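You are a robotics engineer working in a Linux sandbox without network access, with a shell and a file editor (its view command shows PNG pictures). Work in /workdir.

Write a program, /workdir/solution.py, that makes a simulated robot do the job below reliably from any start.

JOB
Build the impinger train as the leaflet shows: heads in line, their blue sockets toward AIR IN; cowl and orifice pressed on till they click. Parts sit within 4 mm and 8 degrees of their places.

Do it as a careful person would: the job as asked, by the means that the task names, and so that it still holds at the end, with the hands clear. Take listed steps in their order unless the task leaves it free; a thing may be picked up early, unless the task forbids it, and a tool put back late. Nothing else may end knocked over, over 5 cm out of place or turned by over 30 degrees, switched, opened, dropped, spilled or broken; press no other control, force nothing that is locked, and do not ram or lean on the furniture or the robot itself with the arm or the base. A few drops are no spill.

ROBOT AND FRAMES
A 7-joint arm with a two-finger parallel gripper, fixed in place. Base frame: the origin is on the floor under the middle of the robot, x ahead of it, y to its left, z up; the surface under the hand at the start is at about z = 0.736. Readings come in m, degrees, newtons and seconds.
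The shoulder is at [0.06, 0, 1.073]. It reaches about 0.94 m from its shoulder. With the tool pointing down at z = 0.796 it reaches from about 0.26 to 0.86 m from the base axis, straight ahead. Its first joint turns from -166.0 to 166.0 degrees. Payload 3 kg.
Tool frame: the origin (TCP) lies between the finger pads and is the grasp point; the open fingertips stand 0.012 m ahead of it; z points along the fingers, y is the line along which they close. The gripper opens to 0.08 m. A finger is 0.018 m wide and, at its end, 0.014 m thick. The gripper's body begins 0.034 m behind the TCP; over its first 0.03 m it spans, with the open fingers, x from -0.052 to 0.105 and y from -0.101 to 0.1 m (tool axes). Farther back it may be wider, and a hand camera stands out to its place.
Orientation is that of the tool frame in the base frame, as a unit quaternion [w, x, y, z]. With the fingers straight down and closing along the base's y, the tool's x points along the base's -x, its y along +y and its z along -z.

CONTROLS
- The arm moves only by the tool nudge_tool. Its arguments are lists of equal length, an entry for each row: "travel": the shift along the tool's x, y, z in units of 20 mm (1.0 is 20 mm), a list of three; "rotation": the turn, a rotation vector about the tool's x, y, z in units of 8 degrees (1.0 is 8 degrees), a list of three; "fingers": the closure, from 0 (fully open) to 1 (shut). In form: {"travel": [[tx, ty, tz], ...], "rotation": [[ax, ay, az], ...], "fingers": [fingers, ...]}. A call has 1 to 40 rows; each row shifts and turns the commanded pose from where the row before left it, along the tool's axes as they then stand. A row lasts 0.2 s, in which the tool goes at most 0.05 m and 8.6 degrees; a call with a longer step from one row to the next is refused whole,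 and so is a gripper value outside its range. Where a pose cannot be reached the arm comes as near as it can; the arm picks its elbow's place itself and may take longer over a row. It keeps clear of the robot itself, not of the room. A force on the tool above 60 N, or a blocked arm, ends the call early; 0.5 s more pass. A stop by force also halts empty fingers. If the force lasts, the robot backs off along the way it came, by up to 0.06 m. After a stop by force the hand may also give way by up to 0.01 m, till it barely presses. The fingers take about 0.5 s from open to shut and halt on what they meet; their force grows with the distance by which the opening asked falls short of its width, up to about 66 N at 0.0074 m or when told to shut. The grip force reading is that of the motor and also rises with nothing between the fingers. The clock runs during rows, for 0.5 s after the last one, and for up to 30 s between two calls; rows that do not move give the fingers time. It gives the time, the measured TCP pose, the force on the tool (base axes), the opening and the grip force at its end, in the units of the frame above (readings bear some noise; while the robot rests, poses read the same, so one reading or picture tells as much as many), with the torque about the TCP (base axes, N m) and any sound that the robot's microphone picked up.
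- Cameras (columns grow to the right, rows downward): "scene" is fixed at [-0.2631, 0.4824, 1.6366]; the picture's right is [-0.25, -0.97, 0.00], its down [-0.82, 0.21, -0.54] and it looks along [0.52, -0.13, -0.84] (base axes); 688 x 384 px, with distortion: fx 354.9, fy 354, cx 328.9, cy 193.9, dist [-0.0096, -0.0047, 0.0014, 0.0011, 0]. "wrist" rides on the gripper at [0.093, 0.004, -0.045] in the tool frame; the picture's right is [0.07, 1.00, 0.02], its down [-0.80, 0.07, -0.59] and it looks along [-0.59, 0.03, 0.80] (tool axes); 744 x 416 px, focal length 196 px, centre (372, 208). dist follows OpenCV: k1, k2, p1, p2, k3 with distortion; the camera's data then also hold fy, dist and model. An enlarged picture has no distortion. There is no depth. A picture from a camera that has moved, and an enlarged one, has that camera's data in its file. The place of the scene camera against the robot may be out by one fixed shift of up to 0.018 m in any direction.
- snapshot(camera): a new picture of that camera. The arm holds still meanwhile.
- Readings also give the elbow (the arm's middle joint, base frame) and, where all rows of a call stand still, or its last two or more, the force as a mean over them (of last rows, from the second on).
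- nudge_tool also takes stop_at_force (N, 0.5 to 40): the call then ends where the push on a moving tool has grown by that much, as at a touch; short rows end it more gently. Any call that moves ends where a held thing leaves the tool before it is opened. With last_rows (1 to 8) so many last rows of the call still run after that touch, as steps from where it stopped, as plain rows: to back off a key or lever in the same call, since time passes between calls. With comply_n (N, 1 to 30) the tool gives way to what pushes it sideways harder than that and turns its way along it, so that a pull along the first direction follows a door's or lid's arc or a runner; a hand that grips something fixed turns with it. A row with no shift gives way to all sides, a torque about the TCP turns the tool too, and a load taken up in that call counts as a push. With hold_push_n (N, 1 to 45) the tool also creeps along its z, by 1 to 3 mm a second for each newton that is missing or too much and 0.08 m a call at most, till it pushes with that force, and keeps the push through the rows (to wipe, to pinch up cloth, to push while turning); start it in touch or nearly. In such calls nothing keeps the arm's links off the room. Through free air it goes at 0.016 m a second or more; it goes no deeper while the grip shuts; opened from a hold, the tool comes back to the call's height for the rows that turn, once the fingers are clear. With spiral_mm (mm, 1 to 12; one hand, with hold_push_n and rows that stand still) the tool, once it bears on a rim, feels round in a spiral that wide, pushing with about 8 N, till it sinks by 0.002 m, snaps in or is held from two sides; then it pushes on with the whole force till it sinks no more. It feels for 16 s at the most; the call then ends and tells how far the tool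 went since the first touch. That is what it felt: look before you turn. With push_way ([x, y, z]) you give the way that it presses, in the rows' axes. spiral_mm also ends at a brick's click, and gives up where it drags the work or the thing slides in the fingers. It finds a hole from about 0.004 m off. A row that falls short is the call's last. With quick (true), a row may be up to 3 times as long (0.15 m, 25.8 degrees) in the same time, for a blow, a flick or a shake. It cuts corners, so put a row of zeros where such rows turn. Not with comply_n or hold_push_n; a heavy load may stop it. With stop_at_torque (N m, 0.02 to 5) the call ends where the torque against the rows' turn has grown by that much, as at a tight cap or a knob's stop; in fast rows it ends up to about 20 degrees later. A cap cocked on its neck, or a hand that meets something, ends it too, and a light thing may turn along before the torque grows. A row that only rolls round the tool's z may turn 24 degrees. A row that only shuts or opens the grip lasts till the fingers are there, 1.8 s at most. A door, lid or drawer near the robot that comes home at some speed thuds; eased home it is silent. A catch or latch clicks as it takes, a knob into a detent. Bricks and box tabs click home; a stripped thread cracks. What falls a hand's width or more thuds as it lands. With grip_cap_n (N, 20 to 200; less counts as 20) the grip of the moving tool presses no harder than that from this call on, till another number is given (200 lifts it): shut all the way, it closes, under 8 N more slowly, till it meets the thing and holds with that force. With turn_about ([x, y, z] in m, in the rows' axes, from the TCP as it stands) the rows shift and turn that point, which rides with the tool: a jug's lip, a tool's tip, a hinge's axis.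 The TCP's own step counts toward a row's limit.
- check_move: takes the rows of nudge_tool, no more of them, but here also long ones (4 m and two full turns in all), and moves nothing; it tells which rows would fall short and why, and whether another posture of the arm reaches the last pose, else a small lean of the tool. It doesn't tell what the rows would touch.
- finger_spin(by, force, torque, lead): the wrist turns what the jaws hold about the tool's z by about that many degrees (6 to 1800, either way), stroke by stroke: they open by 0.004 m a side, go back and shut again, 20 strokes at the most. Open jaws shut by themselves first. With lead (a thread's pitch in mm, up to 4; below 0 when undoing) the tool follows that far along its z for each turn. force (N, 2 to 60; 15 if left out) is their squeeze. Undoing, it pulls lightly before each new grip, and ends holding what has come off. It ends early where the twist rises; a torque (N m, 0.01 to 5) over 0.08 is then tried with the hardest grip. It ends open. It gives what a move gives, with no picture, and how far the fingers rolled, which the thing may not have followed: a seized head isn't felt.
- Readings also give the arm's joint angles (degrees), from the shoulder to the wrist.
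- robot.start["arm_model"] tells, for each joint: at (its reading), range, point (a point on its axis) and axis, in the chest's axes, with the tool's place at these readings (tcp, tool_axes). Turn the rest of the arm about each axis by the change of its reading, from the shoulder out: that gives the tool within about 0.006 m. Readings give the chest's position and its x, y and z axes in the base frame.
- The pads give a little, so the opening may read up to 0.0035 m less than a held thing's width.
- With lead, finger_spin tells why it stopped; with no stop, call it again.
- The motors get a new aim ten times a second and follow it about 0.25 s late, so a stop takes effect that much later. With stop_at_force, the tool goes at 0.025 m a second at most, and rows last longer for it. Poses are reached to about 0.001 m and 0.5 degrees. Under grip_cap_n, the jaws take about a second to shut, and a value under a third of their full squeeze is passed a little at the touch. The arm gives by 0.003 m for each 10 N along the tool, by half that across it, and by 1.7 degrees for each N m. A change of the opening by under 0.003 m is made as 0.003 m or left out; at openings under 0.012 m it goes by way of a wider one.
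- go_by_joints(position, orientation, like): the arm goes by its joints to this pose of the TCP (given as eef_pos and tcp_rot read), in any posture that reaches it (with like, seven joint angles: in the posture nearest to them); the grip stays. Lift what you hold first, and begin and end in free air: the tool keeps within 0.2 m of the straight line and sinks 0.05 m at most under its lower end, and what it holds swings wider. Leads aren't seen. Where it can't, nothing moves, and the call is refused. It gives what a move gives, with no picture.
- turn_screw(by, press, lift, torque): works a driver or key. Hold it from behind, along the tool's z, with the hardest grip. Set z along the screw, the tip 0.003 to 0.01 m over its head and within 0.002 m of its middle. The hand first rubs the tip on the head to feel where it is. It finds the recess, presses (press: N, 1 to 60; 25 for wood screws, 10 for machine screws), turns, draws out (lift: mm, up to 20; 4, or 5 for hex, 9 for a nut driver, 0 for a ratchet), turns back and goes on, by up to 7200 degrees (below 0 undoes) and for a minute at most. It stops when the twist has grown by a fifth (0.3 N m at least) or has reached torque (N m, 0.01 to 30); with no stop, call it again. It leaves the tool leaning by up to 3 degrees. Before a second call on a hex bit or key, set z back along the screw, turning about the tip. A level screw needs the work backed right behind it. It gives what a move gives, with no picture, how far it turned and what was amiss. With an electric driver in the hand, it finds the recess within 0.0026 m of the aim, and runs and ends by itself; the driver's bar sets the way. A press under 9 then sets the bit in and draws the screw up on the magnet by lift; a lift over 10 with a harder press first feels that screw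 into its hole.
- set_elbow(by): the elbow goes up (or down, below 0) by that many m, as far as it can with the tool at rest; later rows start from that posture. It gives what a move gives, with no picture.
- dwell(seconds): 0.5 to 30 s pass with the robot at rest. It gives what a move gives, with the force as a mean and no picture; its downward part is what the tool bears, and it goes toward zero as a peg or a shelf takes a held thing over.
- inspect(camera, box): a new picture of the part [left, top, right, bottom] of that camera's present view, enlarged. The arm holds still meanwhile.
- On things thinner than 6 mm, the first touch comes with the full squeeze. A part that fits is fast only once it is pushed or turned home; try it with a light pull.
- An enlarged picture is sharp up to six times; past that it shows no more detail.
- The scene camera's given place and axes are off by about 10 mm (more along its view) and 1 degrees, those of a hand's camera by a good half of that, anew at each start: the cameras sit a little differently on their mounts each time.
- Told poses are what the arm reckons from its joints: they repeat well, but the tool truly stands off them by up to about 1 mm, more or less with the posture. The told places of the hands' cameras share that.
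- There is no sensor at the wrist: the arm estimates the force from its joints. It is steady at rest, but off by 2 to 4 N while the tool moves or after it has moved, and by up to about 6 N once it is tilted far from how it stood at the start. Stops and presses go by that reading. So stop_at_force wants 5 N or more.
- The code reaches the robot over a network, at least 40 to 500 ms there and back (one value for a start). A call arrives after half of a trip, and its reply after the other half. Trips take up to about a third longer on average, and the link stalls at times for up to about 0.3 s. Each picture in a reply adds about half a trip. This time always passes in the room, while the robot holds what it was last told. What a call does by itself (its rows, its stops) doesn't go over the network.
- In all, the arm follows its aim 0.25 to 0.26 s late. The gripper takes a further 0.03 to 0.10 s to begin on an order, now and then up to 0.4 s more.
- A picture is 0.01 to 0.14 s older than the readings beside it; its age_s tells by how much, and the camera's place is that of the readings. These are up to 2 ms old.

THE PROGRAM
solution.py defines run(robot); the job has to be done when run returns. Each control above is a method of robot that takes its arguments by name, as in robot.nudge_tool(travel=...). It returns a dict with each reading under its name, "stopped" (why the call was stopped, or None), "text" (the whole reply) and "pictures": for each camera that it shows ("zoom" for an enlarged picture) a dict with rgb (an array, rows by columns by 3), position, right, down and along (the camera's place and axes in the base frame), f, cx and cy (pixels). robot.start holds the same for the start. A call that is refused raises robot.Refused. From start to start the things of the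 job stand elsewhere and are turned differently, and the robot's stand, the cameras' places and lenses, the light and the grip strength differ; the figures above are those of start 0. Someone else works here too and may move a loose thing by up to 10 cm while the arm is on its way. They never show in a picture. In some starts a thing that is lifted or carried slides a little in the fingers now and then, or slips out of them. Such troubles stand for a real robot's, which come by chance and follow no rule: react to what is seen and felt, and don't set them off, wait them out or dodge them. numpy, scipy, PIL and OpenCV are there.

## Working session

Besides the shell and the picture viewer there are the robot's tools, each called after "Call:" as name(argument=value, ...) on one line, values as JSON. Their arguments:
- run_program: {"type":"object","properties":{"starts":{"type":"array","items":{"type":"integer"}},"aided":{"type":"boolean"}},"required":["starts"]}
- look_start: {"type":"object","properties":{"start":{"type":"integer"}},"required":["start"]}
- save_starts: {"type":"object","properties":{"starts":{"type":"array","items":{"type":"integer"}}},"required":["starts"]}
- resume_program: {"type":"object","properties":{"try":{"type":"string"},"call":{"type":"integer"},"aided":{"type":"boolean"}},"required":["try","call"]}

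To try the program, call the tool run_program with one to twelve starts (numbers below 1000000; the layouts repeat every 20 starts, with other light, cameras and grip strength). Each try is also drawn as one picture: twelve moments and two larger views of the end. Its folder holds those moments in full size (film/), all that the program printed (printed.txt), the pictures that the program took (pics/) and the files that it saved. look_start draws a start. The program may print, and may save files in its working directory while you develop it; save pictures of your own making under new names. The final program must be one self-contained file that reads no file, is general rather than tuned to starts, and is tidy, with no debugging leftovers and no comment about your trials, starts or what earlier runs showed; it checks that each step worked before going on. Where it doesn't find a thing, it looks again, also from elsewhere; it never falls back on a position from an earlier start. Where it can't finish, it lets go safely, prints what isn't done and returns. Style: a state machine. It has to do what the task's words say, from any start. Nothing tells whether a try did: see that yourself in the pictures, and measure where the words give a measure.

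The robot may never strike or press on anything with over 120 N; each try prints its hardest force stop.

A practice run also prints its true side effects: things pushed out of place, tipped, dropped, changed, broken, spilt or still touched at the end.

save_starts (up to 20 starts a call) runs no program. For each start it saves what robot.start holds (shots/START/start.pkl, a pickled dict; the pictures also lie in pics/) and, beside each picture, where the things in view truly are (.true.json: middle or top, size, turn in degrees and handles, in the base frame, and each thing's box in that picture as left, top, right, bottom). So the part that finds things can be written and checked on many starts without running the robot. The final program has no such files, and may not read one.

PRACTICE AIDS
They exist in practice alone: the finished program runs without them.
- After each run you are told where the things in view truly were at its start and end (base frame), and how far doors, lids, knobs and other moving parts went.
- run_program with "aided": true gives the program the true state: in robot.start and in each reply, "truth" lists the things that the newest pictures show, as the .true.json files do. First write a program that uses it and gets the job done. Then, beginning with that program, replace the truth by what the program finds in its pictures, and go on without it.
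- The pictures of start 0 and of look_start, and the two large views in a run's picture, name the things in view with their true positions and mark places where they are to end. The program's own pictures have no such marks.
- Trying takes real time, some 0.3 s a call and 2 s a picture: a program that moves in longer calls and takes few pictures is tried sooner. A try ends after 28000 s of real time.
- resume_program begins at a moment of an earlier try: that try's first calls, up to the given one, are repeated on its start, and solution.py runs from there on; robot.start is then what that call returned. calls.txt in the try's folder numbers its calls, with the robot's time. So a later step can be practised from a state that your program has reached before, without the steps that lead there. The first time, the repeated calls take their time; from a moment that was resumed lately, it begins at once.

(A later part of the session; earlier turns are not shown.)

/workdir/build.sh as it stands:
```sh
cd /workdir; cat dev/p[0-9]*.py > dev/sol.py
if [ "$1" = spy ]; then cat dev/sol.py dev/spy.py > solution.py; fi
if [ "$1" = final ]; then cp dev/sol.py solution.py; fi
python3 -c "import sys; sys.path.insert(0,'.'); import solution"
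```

```bash
cd /workdir; cat dev/p8_job.py
```

```text
# ---------------------------------------------------------------- handling one part

class Handler:
    """Plans and makes the moves and looks that the states are made of."""
    FEASIBLE = 900

    def __init__(self, robot):
        self.arm = Arm(robot)
        self.bench = Bench()
        self.views = []         # recent pictures that the next state goes on with
        self.wanted = None      # the part of the train that is being fitted,
        self.source = None      # the part that is picked up for it,
        self.gripped = None     # its pose in the tool's frame when the fingers shut,
        self.held = None        # and as last seen, for as long as it is in them
        self.unloaded = 0.0     # the force that is read when nothing is touched

    @property
    def carried(self):
        """Pose of the held part in the base frame."""
        return self.arm.tool @ self.held

    def span(self, held):
        """The part's width between the fingers, when it is held like this."""
        kind = self.wanted.kind
        lengthwise = kind is HEAD and abs(held.R[1, 0]) > 0.7
        return (2 * kind.radius if lengthwise else kind.grip_width) * self.bench.scale

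    def holds(self):
        return bool(self.held) and abs(self.arm.width + MM - self.span(self.held)) < 3.5 * MM

    def hang(self, tool):
        """How far the hand, or what it holds, reaches below the tool's origin."""
        lowest = self.arm.lowest(tool, 0.04)
        if self.held:
            lowest = min(lowest, self.bench.skin(self.wanted.kind.shape, tool @ self.held)[:, 2].min())
        return tool.p[2] - lowest

    def offset(self):
        """From the held part's plug to where that belongs."""
        plug = self.wanted.kind.plug
        return self.bench.at_depth(self.bench.seat(self.wanted), plug) - self.bench.at_depth(self.carried, plug)

    # -- planning

    def merit(self, tool, held, obstacles):
        """How good a tool pose is: within reach, then clear of things, then easy on the wrist."""
        room = self.arm.clearance(tool, self.span(held) + SLACK, obstacles) / MM
        in_reach = reachable(tool) and reachable(tool.shifted(0.11 * UP))
        return 800 * in_reach + 200 * (room > -1) + min(room, 12) + 5 * min(room - 2, 0) - abs(polar(tool)[3] - 10) / 60

    def placing(self, held):
        """Merit and tool pose of the best way to bring a part, held like this, to its seat."""
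        kind, seat = self.wanted.kind, self.bench.seat(self.wanted)
        obstacles = self.bench.obstacles(but=[self.source, self.wanted] + self.wanted.hosts)
        options = []
        for twist in range(0, 360, 180 if kind is LINK else 15):
            tool = Pose.upright(seat.p, seat.yaw + twist) @ held.inverse()
            options.append((self.merit(tool, held, obstacles) + 50 * (kind is HEAD and twist == 0), tool))
        return max(options, key=lambda option: option[0])

    def grasps(self, part):
        """Tool poses for taking a part; the hand leans only for a stray one, or where it could not reach otherwise."""
        kind, scale = part.kind, self.bench.scale
        pose = part.pose if part.stray else Pose.upright(part.pose.p, part.pose.yaw)
        floor = self.bench.skin(kind.shape, pose)[:, 2].min()
        pinches = [(spin, 0, kind.grip_depth) for spin in range(0, 360, {HEAD: 90, LINK: 180}.get(kind, 10))]
        if kind is LINK and pose.tilt > 30:
            pinches += [(spin, x, LINK_SPAN) for spin in (90, 270) for x in (LINK_SPAN, -LINK_SPAN)]
        leans = range(-180, 180, 5) if part.stray else range(-30, 31, 5) if apart(pose.p, SHOULDER) > 0.77 else [0]
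        for (spin, x, depth), lean in product(pinches, leans):
            tool = Pose(part.pose.out(np.array([x, 0, -depth]) * scale), pose.R @ tool_axes(spin, lean))
            _, pitch, roll = tool_angles(tool.R)
            if not part.stray or (-16 < pitch < 47 and abs(roll) < 25):
                opening = self.span(tool.inverse() @ pose)
                yield tool.shifted(max(floor + 0.5 * MM - self.arm.lowest(tool, opening), 0) * UP), abs(lean) + abs(roll)

    def grasp(self):
        """The best tool pose for taking the source: if possible, one from which it can go straight to its seat."""
        pose = self.source.pose
        obstacles = self.bench.obstacles(but=[self.source])
        obstacles = obstacles[obstacles[:, 2] > self.bench.skin(self.source.kind.shape, pose)[:, 2].min() + 3 * MM]
        options = []
        for tool, awkwardness in self.grasps(self.source):
            held = tool.inverse() @ pose
            options.append((self.merit(tool, held, obstacles) - awkwardness - self.span(held) / MM, tool, held))
        options.sort(key=lambda option: -option[0])
        return max(options[:24 if self.source.stray or self.source.kind is HEAD else 1],
                   key=lambda option: 2 * option[0] + self.prospect(option[2]))[1]

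    def prospect(self, held):
        """Merit of seating a part that is held like this; nil if the hand would have to lean too far."""
        return self.placing(held)[0] if held.tilt > 122 else 0.0

    # -- moving

    def travel(self, goal):
        """Up, across over everything that stands on the bench, and down to the goal."""
        arm, bench = self.arm, self.bench
        hang = max(self.hang(pose) for pose in arc(arm.aim, goal))
        tallest = max([bench.top + HEAD.stored * bench.scale] + [part.pose.p[2] for part in bench.built + bench.loose])
        for z in np.arange(0, 0.24, 0.02) + tallest + hang + 0.025:
            ends = [drawn_in(Pose(at_height(pose.p, max(z, pose.p[2])), pose.R)) for pose in (arm.aim, goal)]
            if z > bench.top + 0.4 or min(arm.clearance(pose.shifted((0.012 - hang) * UP * k), 0.04, bench.leaflet)
                                          for pose in arc(*ends) for k in (0, 1)) > 0.02:
                break
        arm.move(*ends, goal)

    def bear(self, miss, done, most):
        """Presses down till done() or with the most force (N), then eases off; miss() is what to make up sideways."""
        arm, push = self.arm, 0.0
        while not done() and push < most and miss()[2] < 7 * MM:
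            arm.shift(at_height(0.6 * miss(), -MM), 2 * MM)
            push = arm.force[2] - self.unloaded
        for _ in range(20):
            if push > 3:
                arm.shift(at_height(0.6 * miss(), np.clip(push / 8, 1, 2) * MM), 3 * MM)
                push = (arm.force[2] - self.unloaded) * (miss()[2] > -1.5 * MM or not done())

    def let_go(self):
        self.arm.grip(self.span(self.held) + SLACK)
        self.held = None
        self.arm.shift(0.03 * UP, 5 * MM)

    def put_down(self, tool):
        """Lowers the held part till it touches, about at this tool pose, and lets it go; gives its pose."""
        drop = (self.wanted.kind.length - self.wanted.kind.bare) * self.bench.scale + 0.02
        self.travel(tool.shifted(drop * UP))
        self.arm.feel(-(drop + 0.012) * UP, 3 * MM, 7.0)
        pose = self.carried
        self.let_go()
        return pose

    def rise(self):
        self.arm.move(drawn_in(Pose(at_height(self.arm.aim.p, SURVEY_HEIGHT), self.arm.aim.R)))

    # -- looking

    def see(self, part, reach):
        """Takes a close picture of a part and updates its pose; tells whether it was within reach (mm)."""
        view = self.arm.look(self.bench.skin(self.bench.showing(part), part.pose), (reach + 6) * MM)
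        return self.bench.refit(part, [view], reach)

    def examine(self, part):
        """Looks at a part from three sides and updates its whole pose; tells whether it was there."""
        points = self.bench.skin(self.bench.showing(part), part.pose)
        middle = points.mean(0)
        views = []
        for twist in (-65, 0, 65):
            axes = tool_axes(azimuth(middle) + twist)
            self.travel(drawn_in(self.arm.watching(middle, self.bench.top + 0.36 - middle[2], 15 + abs(twist) / 4, axes)))
            views.append(self.arm.look(points, 0.02))
        return self.bench.resolve(part, views)

    def see_held(self, knocked=False):
        """Measures how the part lies in the fingers: as gripped, slid or, most likely after a knock, swung."""
        kind, scale = self.wanted.kind, self.bench.scale
        view = self.arm.look(self.bench.skin(kind.shape, self.carried), 0.012)
        options = []
        for doubt, rolls, pitches, slides in (
                (0.0, [0], [0], np.zeros(3)),
                (0.04, range(-4, 5, 2), [0], np.mgrid[0:1, -1:2, -4:15]),
                (0.05 if knocked else 0.25, range(-4, 5, 2), range(-15, 16, 3), np.mgrid[-3:4, -1:2, -4:13])):
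            guesses = [view.tool @ Pose(np.zeros(3), turn([roll, pitch, 0])) @ self.gripped
                       for roll, pitch in product(rolls, pitches)]
            shifts = slides.reshape(3, -1).T * MM @ view.tool.R.T
            guess, _ = best_match(view, kind.shape, guesses, scale, shifts, 0.7 * MM)
            pose, score = fit([view], kind.shape, guess, scale, [0.3, 0.7, 1, 3, 0.3, 2], 1.5, view.tool)
            options.append((score - doubt, pose))
        score, pose = max(options, key=lambda option: option[0])
        if score > 0.3:
            self.held = view.tool.inverse() @ pose

    def see_sockets(self, reach):
        """Adds a picture of what takes the part to the views, and updates the seat from all of them."""
        hosts = self.wanted.hosts
        points = np.vstack([self.bench.skin(self.bench.showing(host), host.pose) for host in hosts])
        self.views.append(self.arm.look(points, 0.012))
        covers = [(self.wanted.kind.shape, self.carried)]
        return all([self.bench.refit(host, self.views, reach, covers) for host in hosts])


# ---------------------------------------------------------------- the job

class Builder(Handler):
    """The state machine: each state is a method that returns the next one."""
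    PATIENCE = 9

    def __init__(self, robot):
        super().__init__(robot)
        self.mishaps = (Halted, robot.Refused)
        self.visits = Counter()
        self.felt_home = False

    def run(self):
        state = self.survey
        while state:
            self.visits[state, self.wanted] += 1
            if self.tries(state) > self.PATIENCE:
                return self.give_up(state)
            try:
                state = state()
            except self.mishaps:
                state = self.recover

    def tries(self, state):
        return self.visits[state, self.wanted]

    # -- getting to know the bench

    def survey(self):
        """Sweeps the camera over the bench, on another ring each time."""
        arm = self.arm
        radius, first = ((0.40, 95), (0.58, 100), (0.33, 108))[(self.tries(self.survey) - 1) % 3]
        angles = np.linspace(first, 55 - first, max(int(radius / 0.066), 6))
        self.rise()
        arm.opening = arm.opening if self.held else arm.FULL_OPENING
        self.views = [view for view in self.views[-16:] if self.tries(self.survey) > 1 and len(self.views) > 2]
        for angle in angles if azimuth(arm.aim.p) > 27 else angles[::-1]:
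            arm.move(from_polar(angle, radius, SURVEY_HEIGHT))
            self.views += arm.look_ahead()
        return self.take_stock if self.bench.block.pose else self.measure_block

    def measure_block(self):
        """Looks at the block from all round: that gives its place, the kit's size and the camera's true mount."""
        arm, bench = self.arm, self.bench
        spotted = spot_block(self.views, BENCH_HEIGHT + BLOCK.length * MM, 0.6)
        if not spotted:
            return self.survey
        pose, scale = spotted
        views = []
        for twist, height, lean, pitch in ((-90, .33, 30, 0), (-90, .28, -15, 30), (0, .36, 20, 0), (0, .26, 20, 0),
                                           (90, .33, 30, 0), (90, .28, -15, 30), (180, .32, 12, 5)):
            arm.move(arm.watching(pose.p, height, lean, tool_axes(azimuth(pose.p) + twist, pitch)))
            views.append(arm.look(pose.out(BLOCK_SHAPE.skin * scale), 0.025))
        result = calibrate(views, pose, scale)
        if not result:
            self.views = []
            return self.survey
        arm.correction, bench.block.pose, bench.scale = result
        for view in self.views:
            view.correct(arm.correction)
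        return self.take_stock

    def take_stock(self):
        """Finds the leaflet, the block and the loose parts in the survey's pictures."""
        bench = self.bench
        if not len(bench.leaflet):
            bench.leaflet = spot_leaflet(self.views, bench.top)
        if self.wanted:
            bench.follow_block(self.views[-12:])
        if self.held:
            return self.carry
        complete = bench.spot_loose(self.views, self.wanted and self.wanted.kind)
        return self.choose if complete or self.tries(self.survey) >= 3 else self.survey

    # -- fetching a part

    def choose(self):
        """Takes the leaflet's next part, and for it a stray one, or else the one nearest the block."""
        bench = self.bench
        if not bench.missing:
            return self.inspect
        self.wanted = bench.missing[0]
        self.source = min((part for part in bench.loose if part.kind is self.wanted.kind),
                          key=lambda part: apart(part.pose.p, bench.block.pose.p) - part.stray, default=None)
        return self.approach if self.source else self.survey

    def approach(self):
        """Comes down over the part in two stages, and looks at each whether it is still there."""
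        arm, bench, source = self.arm, self.bench, self.source
        over_top = (source.kind.radius if source.stray else source.kind.grip_depth) * bench.scale * UP
        arm.opening = arm.FULL_OPENING * 0.7
        self.views = []
        if not source.stray:
            self.travel(self.grasp().shifted(over_top + 0.08 * UP))
        if not (self.examine(source) if source.stray else self.see(source, 16)):
            bench.loose.remove(source)
            bench.mistaken.append(source)
            return self.survey
        grasp = self.grasp()
        arm.opening = self.span(grasp.inverse() @ source.pose) + SLACK
        (self.travel if source.stray else arm.move)(grasp.shifted(over_top + 0.07 * UP))
        arm.move(grasp.shifted(over_top + 0.024 * UP))
        self.gripped = grasp.inverse() @ source.pose
        return self.pick if self.see(source, 5) or self.tries(self.approach) % 3 == 0 else self.approach

    def pick(self):
        arm, source = self.arm, self.source
        goal = (source.pose @ self.gripped.inverse()).p
        floor = self.bench.skin(source.kind.shape, source.pose)[:, 2].min()
        to_floor = goal[2] - self.hang(arm.tool) < floor + 2 * MM
        arm.shift(at_height(goal - arm.tool.p, -6 * MM), 3 * MM)
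        if arm.feel(goal - arm.tool.p - to_floor * 6 * MM * UP, 1.5 * MM if to_floor else 3 * MM):
            if arm.tool.p[2] - goal[2] > 3 * MM:
                return self.recover
            arm.shift(0.5 * MM * UP, MM)
        arm.grip(0.0)
        self.held = self.gripped = arm.tool.inverse() @ source.pose
        if not self.holds():
            self.held = None
            return self.recover
        self.bench.loose.remove(source)
        return self.lift

    def lift(self):
        """Draws the part straight out of its rack."""
        kind = self.wanted.kind
        self.arm.shift(((kind.length - kind.bare) * self.bench.scale + 0.015) * UP, 6 * MM)
        if not self.holds():
            return self.recover
        return self.set_aside if self.source.stray and self.prospect(self.held) < self.FEASIBLE else self.carry

    def set_aside(self):
        """Lays a stray part where there is room to take it by a better grip."""
        bench, kind = self.bench, self.wanted.kind
        obstacles = bench.obstacles()
        places = [(a + b) / 2 for a, b in product(bench.known_places, repeat=2)]
        place = max(places, key=lambda p: apart(obstacles, p).min() - abs(apart(p, SHOULDER) - 0.5) / 4)
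        pitch = min(range(-15, 46, 5), key=lambda pitch: abs((Pose(place, tool_axes(0, pitch)) @ self.held).tilt - 90))
        options = []
        for yaw in range(0, 360, 15):
            tool = Pose(place, tool_axes(yaw, pitch))
            tool.p[2] = bench.top + self.hang(tool)
            leaning = Pose(tool.p, tool_axes(bearing((tool @ self.held).R[:, 2]), 45))
            options.append((sum(self.merit(pose, self.held, obstacles) for pose in (tool, leaning)), tool))
        pose = self.put_down(max(options, key=lambda option: option[0])[1])
        bench.loose.append(Part(kind, pose, stray=True))
        return self.choose

    # -- seating it

    def carry(self):
        """Brings the part to the train, and looks steeply down on its socket."""
        arm, bench = self.arm, self.bench
        tool = self.placing(self.held)[1]
        mouth = bench.at_depth(bench.seat(self.wanted), self.wanted.kind.proud)
        tallest = max(part.pose.p[2] for part in [bench.block] + bench.built + bench.loose
                      if apart(part.pose.p, mouth) < 0.17)
        height = max((tool.R @ arm.camera.p)[2] + self.hang(tool) + tallest + 0.025 - mouth[2], 0.09)
        extent = 0.07 if self.wanted.kind is LINK else 0.03
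        lean = max(np.degrees(np.arctan(arm.near_edge(tool.R) + extent / height)), 12.0)
        self.travel(arm.watching(mouth, height, lean, tool.R))
        if not self.holds():
            return self.recover
        self.views = []
        self.see_held(self.tries(self.insert) % 2)
        return self.align if self.see_sockets(8) or self.see(bench.block, 3) else self.survey

    def align(self):
        """Hangs the part plumb over its socket, and measures both once more."""
        kind = self.wanted.kind
        above = ((kind.length - kind.proud) * self.bench.scale + 0.016) * UP
        for _ in range(3):
            seat = self.bench.seat(self.wanted)
            if kind in (HEAD, LINK):
                tool = self.placing(self.held)[1].shifted(above)
            else:
                tool = Pose.upright(seat.p + above, self.carried.yaw) @ self.held.inverse()
            self.arm.move(Pose(at_height(tool.p, max(tool.p[2], self.arm.aim.p[2])), tool.R), tool)
            if not self.holds():
                return self.recover
            planned = self.held
            self.see_held(self.tries(self.insert) % 2)
            if np.linalg.norm(planned.R[:, 2] - self.held.R[:, 2]) < np.radians(1.2):
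                break
        return self.insert if self.see_sockets(3) or self.tries(self.align) > 1 else self.carry

    def insert(self):
        """Lowers the part till it touches; if that is on the rim, it tries again, later a little to each side."""
        arm, kind, scale = self.arm, self.wanted.kind, self.bench.scale
        entry = (kind.plug - kind.proud) * scale
        forward, sideways = ((0, 0), (0, 0), (2, 0), (-2, 0), (0, 2), (0, -2), (4, 0), (-4, 0), (0, 0))[
            self.tries(self.insert) - 1]
        aside = turn(tool_angles(arm.aim.R)[0] * UP) @ [forward, sideways, 0] * MM
        self.unloaded, arm.heard = arm.force[2], ""
        touched = any(arm.feel(self.offset() + aside + (entry + gap * MM) * UP, 3 * MM) for gap in (10, 5, 1.5))
        for height, step in ((entry - 4 * MM, MM), (3 * MM, 3 * MM), (-6 * MM, MM)):
            way = self.offset()[2] + height
            touched = touched or (way < 0 and arm.feel(way * UP, step, 7.0))
        if not self.holds():
            return self.recover
        if "snap" in arm.heard or (touched and self.offset()[2] > -min(entry - 3.5 * MM, 9 * MM)):
            return self.press
        arm.shift(max(self.offset()[2] + (kind.length - kind.proud) * scale + 0.016, 0.005) * UP, 4 * MM)
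        return self.carry

    def press(self):
        """Pushes the part the rest of the way: gently if it sticks, firmly if it has to click."""
        part = self.wanted
        if part.kind in CLICKING and self.held.tilt > 145:
            if part.hosts[0].pose.tilt > 2.5:
                self.bench.stand_up(part)
            self.bear(self.offset, lambda: "snap" in self.arm.heard, 48)
        else:
            self.bear(self.offset, lambda: self.offset()[2] > -2 * MM, 14)
        part.clicked = "snap" in self.arm.heard
        return self.release

    def release(self):
        part = self.wanted
        self.felt_home = part.clicked or abs(self.offset()[2]) < 2.5 * MM
        part.pose = Pose.upright(self.bench.seat(part).p, self.carried.yaw)
        self.let_go()
        return self.verify

    def verify(self):
        """Looks whether the part stayed in its seat; in doubt, from three more sides."""
        arm, bench, part = self.arm, self.bench, self.wanted
        arm.opening = arm.FULL_OPENING * 0.7
        arm.move(arm.aim.shifted(0.05 * UP))
        expected = part.pose
        if not (self.see(part, 6) and bench.seated(part) and part.pose.tilt < 3.5):
            part.pose = expected
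            seen = self.examine(part)
            if not (bench.seated(part) if seen else self.felt_home) and not part.clicked:
                bench.loose += [Part(part.kind, part.pose, part.sockets)] if seen else []
                part.pose = None
                return self.choose if seen else self.survey
        if part.kind in WOBBLY + CLICKING and part.pose.tilt > 3.5 and self.tries(self.straighten) < 3:
            return self.straighten
        if part.kind in CLICKING and not part.clicked and self.tries(self.push_home) < 2:
            return self.push_home
        return self.choose

    def over_seat(self, depth):
        """The best upright tool pose with the tool's origin at that depth (mm) of the seated part."""
        return self.placing(Pose(-depth * MM * UP, TOOL_DOWN))[1]

    def straighten(self):
        """Pinches a leaning part where it ought to stand, which sets it upright."""
        arm, bench, part = self.arm, self.bench, self.wanted
        lean = bearing(part.pose.R[:, 2])
        bench.stand_up(part)
        tools = [Pose(bench.at_depth(part.pose, part.kind.grip_depth), tool_axes(lean + side)) for side in (90, 270)]
        tool = min(tools, key=lambda pose: abs(polar(pose)[3] - 30))
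        arm.opening = part.kind.grip_width * bench.scale + 0.04
        self.travel(tool.shifted(0.04 * UP))
        arm.feel(tool.p - arm.tool.p, 3 * MM)
        for gap in (24, 18, 12, 6, 0):
            arm.grip(part.kind.grip_width * bench.scale + gap * MM)
        arm.grip(arm.opening + SLACK)
        arm.shift(0.03 * UP, 5 * MM)
        return self.verify

    def push_home(self):
        """Presses with the fingertips on a part that has not clicked yet."""
        arm, part = self.arm, self.wanted
        tool = self.over_seat(-12)
        arm.opening = max(part.kind.grip_width * self.bench.scale - 18 * MM, 0.0)
        self.travel(tool.shifted(0.02 * UP))
        arm.shift(at_height(tool.p - arm.tool.p, -0.01), 3 * MM)
        self.unloaded, arm.heard = arm.force[2], ""
        arm.feel(tool.p - arm.tool.p - 3 * MM * UP, MM, 7.0)
        self.bear(lambda: tool.p - arm.tool.p, lambda: "snap" in arm.heard, 50)
        part.clicked = "snap" in arm.heard
        arm.shift(0.012 * UP, 4 * MM)
        return self.verify

    # -- mishaps and the end

    def recover(self):
        """Backs off after a touch or a slip; a part that is lost is looked for, first in its seat if that is near."""
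        arm, bench = self.arm, self.bench
        if self.holds():
            arm.shift(0.02 * UP, 4 * MM)
            return self.carry
        lost, self.held = self.held and self.carried, None
        arm.grip(max(arm.opening, arm.width + 8 * MM))
        arm.shift(0.04 * UP, 5 * MM)
        if lost and apart(lost.p, bench.seat(self.wanted).p) < 0.015:
            self.wanted.pose, self.felt_home = Pose.upright(bench.seat(self.wanted).p, lost.yaw), False
        if self.wanted and self.wanted.pose:
            return self.verify
        return self.choose if self.source in bench.loose else self.survey

    def inspect(self):
        """Lets the train settle, then checks that its two wobbly ends still stand upright."""
        self.rise()
        self.arm.rest(10)
        for part in self.bench.train[-2:]:
            host = part.hosts[0]
            if self.examine(host) and host.pose.tilt > 3.5 and self.visits[self.straighten, part] < 4:
                self.wanted, self.felt_home = part, True
                part.pose = host.pose @ Pose(part.kind.proud * self.bench.scale * UP)
                return self.straighten
        return self.finish

    def finish(self):
        self.rise()
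        silent = [part.kind.name for part in self.bench.train if part.kind in CLICKING and not part.clicked]
        print(f"Not done: no click from the {' and the '.join(silent)}." if silent else "The impinger train is built.")

    def give_up(self, state):
        """Puts a held part back where it came from, clears the hand and tells what is left."""
        for step in (lambda: self.holds() and self.put_down(self.source.pose @ self.held.inverse()), self.rise):
            with suppress(*self.mishaps):
                step()
        left = ", ".join(part.kind.name for part in self.bench.missing) or "the last check"
        print(f"Not done: {left}. The step '{state.__name__}' kept failing.")


def run(robot):
    Builder(robot).run()
```

```bash
cd /workdir; cat dev/spy.py; cat dev/t_stray.py; cat dev/rp.py; cat lg.sh
```

```text
# ================= development logging only
import pickle, time, traceback
OUT=[]; EV=[]; G={}
def say(*a): OUT.append(' '.join(str(x) for x in a))
def r1(v,k=1e3): return str(np.round(np.asarray(v,float)*k,1).tolist()).replace(',','')
NAME={'bottle':'impinger bottle','head':'impinger head','link':'amber link tube','drying tube':'drying tube','cassette':'inlet filter cassette','orifice':'brass orifice','cowl':'inlet cowl','cooling block':'cooling block'}
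class Spy:
    def __init__(s,r): s._r=r; s.start=r.start; s.Refused=r.Refused; s.T=r.start.get('truth',[]); s.n=0; s.t=0
    def __getattr__(s,name):
        def call(**kw):
            try: r=getattr(s._r,name)(**kw)
            except s.Refused as e: s.n+=1; say('   REFUSED',s.n,name,e); raise
            s.n+=1; s.t=r.get('time',s.t)
            if name=='inspect': s.T=r.get('truth',[]); EV.append(dict(ev='pic',n=s.n,T=s.T,w=G['b'].arm.width,state=G.get('state'),cam={k:v for k,v in r['pictures']['zoom'].items() if k!='rgb'}))
            elif r.get('stopped') or r.get('heard') or 'out of reach' in r['text']:
                say('   #%d'%s.n,'STOP',str(r.get('stopped')).replace('the force on the tool changed by as much as was asked; the commanded pose now lies on the','touch'+' '*200)[:150].strip(),'| heard',r.get('heard'),'F',r1(r['wrist_force'],1),'w',r1(r['width']),r1(r['eef_pos']),[l[:150] for l in r['text'].split('\n') if 'out of reach' in l] or '')
            return r
        return call
def truth_err(kind,pose):
    b=G['b'].bench; c=b.at_depth(pose,kind.length/2)
    t=min([t for t in G['r'].T if t['name']==NAME[kind.name]],key=lambda t:np.linalg.norm(c-t['centre']),default=None)
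    if not t: return 'tilt %.1f'%pose.tilt
    return 'err %s tilt %.1f/%s%s'%(r1(c-t['centre']),pose.tilt,t['tilt'],' dyaw %.1f'%wrap(pose.yaw-t['yaw'],kind.period) if kind.period else '')
_fit=fit
def fit(*a,**k):
    r=_fit(*a,**k); G.setdefault('sc',[]).append(round(r[1],2)); return r
def P2(p): return p and (p.p,p.R)
def snapshot():
    B=G['b']; b=B.bench
    return dict(n=G['r'].n,block=P2(b.block.pose),train=[P2(p.pose) for p in b.train],loose=[(p.kind.name,P2(p.pose)) for p in b.loose],scale=b.scale,held=P2(B.held),wanted=b.train.index(B.wanted) if B.wanted else None,corr=P2(B.arm.correction),mount=P2(B.arm.mount),tool=P2(B.arm.tool),aim=P2(B.arm.aim),opening=B.arm.opening,leaflet=b.leaflet,racks=b.racks)
def patch(cls,name,after,snap=False):
    f=getattr(cls,name)
    def g(s,*a,**k):
        G['sc']=[]
        if snap: EV.append(dict(snapshot(),ev=name))
        r=f(s,*a,**k); after(s,r,*a); return r
    g.__name__=name; setattr(cls,name,g)
patch(Bench,'refit',lambda s,r,part,*a: say('   #%d refit'%G['r'].n,part.kind.name,r,G['sc'],truth_err(part.kind,part.pose),('seat '+r1(part.pose.p-s.seat(part).p)) if part.sockets else ''),True)
patch(Builder,'see_held',lambda s,r,*a: say('   #%d held'%G['r'].n,r,G['sc'],r1(s.held.p),r1(np.degrees(s.held.R[:2,2]),1),truth_err(s.wanted.kind,s.carried)),True)
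patch(Bench,'spot_loose',lambda s,r,*a: say('   stock',r,len(s.leaflet),[(p.kind.name[:4],*np.round(p.pose.p[:2]*1e3).astype(int).tolist(),round(p.pose.tilt),round((p.pose.p[2]-s.top)*1e3)) for p in s.loose if p.stray],len(s.loose)))
patch(Arm,'feel',lambda s,r,*a: G['b'].held and say('   #%d feel'%G['r'].n,r,'off',r1(G['b'].offset()),'F',r1(s.force,1)))
patch(Arm,'grip',lambda s,r,*a: say('   #%d grip'%G['r'].n,r1(s.width)))
patch(Bench,'resolve',lambda s,r,part,*a: say('   #%d resolve'%G['r'].n,part.kind.name,r,G['sc'],truth_err(part.kind,part.pose),('seat '+r1(part.pose.p-s.seat(part).p)) if part.sockets else ''),True)
patch(Builder,'grasp',lambda s,r,*a: s.source.stray and say('   grasp',r1(polar(r)[3:],1),'room',r1(s.arm.clearance(r,s.span(r.inverse()@s.source.pose)+SLACK,s.bench.obstacles([s.source]))),'prospect %.0f'%s.prospect(r.inverse()@s.source.pose)))
_bear=Builder.bear
def bear(s,miss,done,most):
    L=[]
    def m():
        x=miss(); t='%.0f:%.1f'%(s.arm.force[2]-s.unloaded,x[2]*1e3)
        if not L or L[-1]!=t: L.append(t)
        return x
    _bear(s,m,done,most); m(); len(L)>1 and say('   bear',*L)
Builder.bear=bear
def state(name):
    f=getattr(Builder,name)
    def g(s,*a):
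        G['state']=name; EV.append(dict(snapshot(),ev='state',state=name))
        say('#%d t%.0f'%(G['r'].n,G['r'].t),name.upper(),'%s %d'%(s.wanted.kind.name,s.bench.train.index(s.wanted)) if s.wanted else ''); return f(s,*a)
    g.__name__=name; setattr(Builder,name,g)
names=list(Builder.__dict__)
for n in names[names.index('survey'):]:
    if not n.startswith('_') and n not in('bear','see_held','grasp','over_seat'): state(n)
def run(robot):
    G['r']=Spy(robot); G['b']=B=Builder(G['r'])
    try: B.run()
    except Exception: say(traceback.format_exc()); print(OUT[-1][-600:])
    open('log.txt','w').write('\n'.join(OUT)+'\n'); pickle.dump(EV,open('ev.pkl','wb'))
    print('again:',[(k[0].__name__,k[1] and B.bench.train.index(k[1]),v) for k,v in B.visits.items() if v>1])
import sys; sys.path.insert(0,'dev')
from rp import *
from multiprocessing import Pool
INV={v:k for k,v in NAME.items()}
def job(d):
    cv2.setNumThreads(1); R=Run(d); out=[]; ims=[]
    sv=[e for e in R.E if e['ev']=='state' and e['state']=='survey']
    ns=[n for n,e in R.pics.items() if sv[-2]['n']<n<=sv[-1]['n']]; V=[R.view(n) for n in ns]
    T={(t['name'],tuple(t['centre'])):t for n in ns for t in R.pics[n]['T']}.values()
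    for kind in KINDS.values():
        b=R.bench(sv[-2]); b.loose=[]; t0=time.time(); ok=b.spot_loose(V,kind); dt=time.time()-t0
        for p in b.loose:
            if p.kind is not kind: continue
            c=b.at_depth(p.pose,kind.length/2); t=min([t for t in T if t['name']==NAME[kind.name]],key=lambda t:np.linalg.norm(c-t['centre']),default=dict(centre=[0,0,0],tilt=-1))
            if p.stray or np.linalg.norm(c-t['centre'])>.006:
                s='%s %-8s %2.0fs stray %d tilt %3.0f/%3d err %s'%(d[-2:],kind.name[:8],dt,p.stray,p.pose.tilt,t['tilt'],r1(c-t['centre']))
                for e in R.E:
                    if e['ev']=='close' and np.linalg.norm(np.array(e['t']['centre'])-t['centre'])<.004 and np.linalg.norm(c-t['centre'])<.05:
                        W=[R.view(e['n']+i) for i in(2,4,6)]; ok=b.resolve(p,W); sc=fit(W,kind.shape,p.pose,b.scale,[.1]*6,.5)[1]
                        s+=' -> %d %.2f tilt %.0f %s'%(ok,sc,p.pose.tilt,r1(b.at_depth(p.pose,kind.length/2)-t['centre']))
                out.append(s)
        miss=sum(q.kind is kind for q in b.train)-sum(q.kind is kind for q in b.loose)
        if miss: out.append('%s %s MISSING %d'%(d[-2:],kind.name,miss))
    return out
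if __name__=='__main__':
    with Pool(6) as P:
        for o in P.map(job,sorted(glob.glob('runs/012*'))): print(*o,sep='\n')
"""offline replay helpers"""
import sys; sys.path.insert(0,'dev')
from d8 import *
import sol
KINDS={k.name:k for k in(BOTTLE,HEAD,LINK,TUBE,CASSETTE,ORIFICE,COWL)}
NAME={'bottle':'impinger bottle','head':'impinger head','link':'amber link tube','drying tube':'drying tube','cassette':'inlet filter cassette','orifice':'brass orifice','cowl':'inlet cowl','cooling block':'cooling block'}
def PP(p): return p and Pose(*p)
def r1(v,k=1e3): return str(np.round(np.asarray(v,float)*k,1).tolist()).replace(',','')
class Run:
    def __init__(s,d):
        s.d=d; s.E=pickle.load(open(d+'/ev.pkl','rb')); s.pics={e['n']:e for e in s.E if e['ev']=='pic'}
        s.files=dict(zip(sorted(s.pics),sorted(glob.glob(d+'/pics/*_zoom.png'),key=lambda f:int(f.split('/')[-1].split('_')[0]))))
        last=[e for e in s.E if 'corr' in e][-1]; s.corr=PP(last['corr']); s.mount=PP(last['mount']); s.scale=last['scale']
    def view(s,n):
        e=s.pics[n]; return View(dict(e['cam'],rgb=cv2.imread(s.files[n])[...,::-1].copy()),s.mount,s.corr,e['w'])
    def bench(s,e):
        b=Bench(); b.block.pose=PP(e['block']); b.scale=e['scale']; b.leaflet=e['leaflet']; b.racks=e['racks']
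        for p,q in zip(b.train,e['train']): p.pose=PP(q)
        b.loose=[Part(KINDS[n],PP(p)) for n,p in e['loose']]; return b
    def truth(s,n,kind,pose):
        c=pose.out([0,0,-kind.length/2*s.scale])
        t=min([t for t in s.pics[n]['T'] if t['name']==NAME[kind.name]],key=lambda t:np.linalg.norm(c-t['centre']),default=None)
        return t and dict(t,err=c-t['centre'])
    def after(s,e): return next(x for x in s.E[[id(x) for x in s.E].index(id(e))+1:] if 'corr' in x)
def crop(v,im,shape,pose,s,k=1,m=40):
    uv=v.project(pose.out(shape.skin*s))*k; a=(uv.min(0)-m).clip(0).astype(int); b=(uv.max(0)+m).astype(int); return im[a[1]:b[1],a[0]:b[0]]
def label(im,t): im=np.ascontiguousarray(im); cv2.putText(im,t,(2,12),0,.42,(255,255,0)); return im
# lg.sh run_start 'from pattern' lines
grep -v "feel False\|CHOOSE" runs/${1/_/_start}/log.txt | sed 's/stopped in row/row/; s/heard None //; s/^ *//' | cut -c1-${4:-140} | awk "/$2/{f=1} f" | head -${3:-30}
```

```bash
cd /workdir; bash build.sh spy && echo ok
```

```text
ok
```

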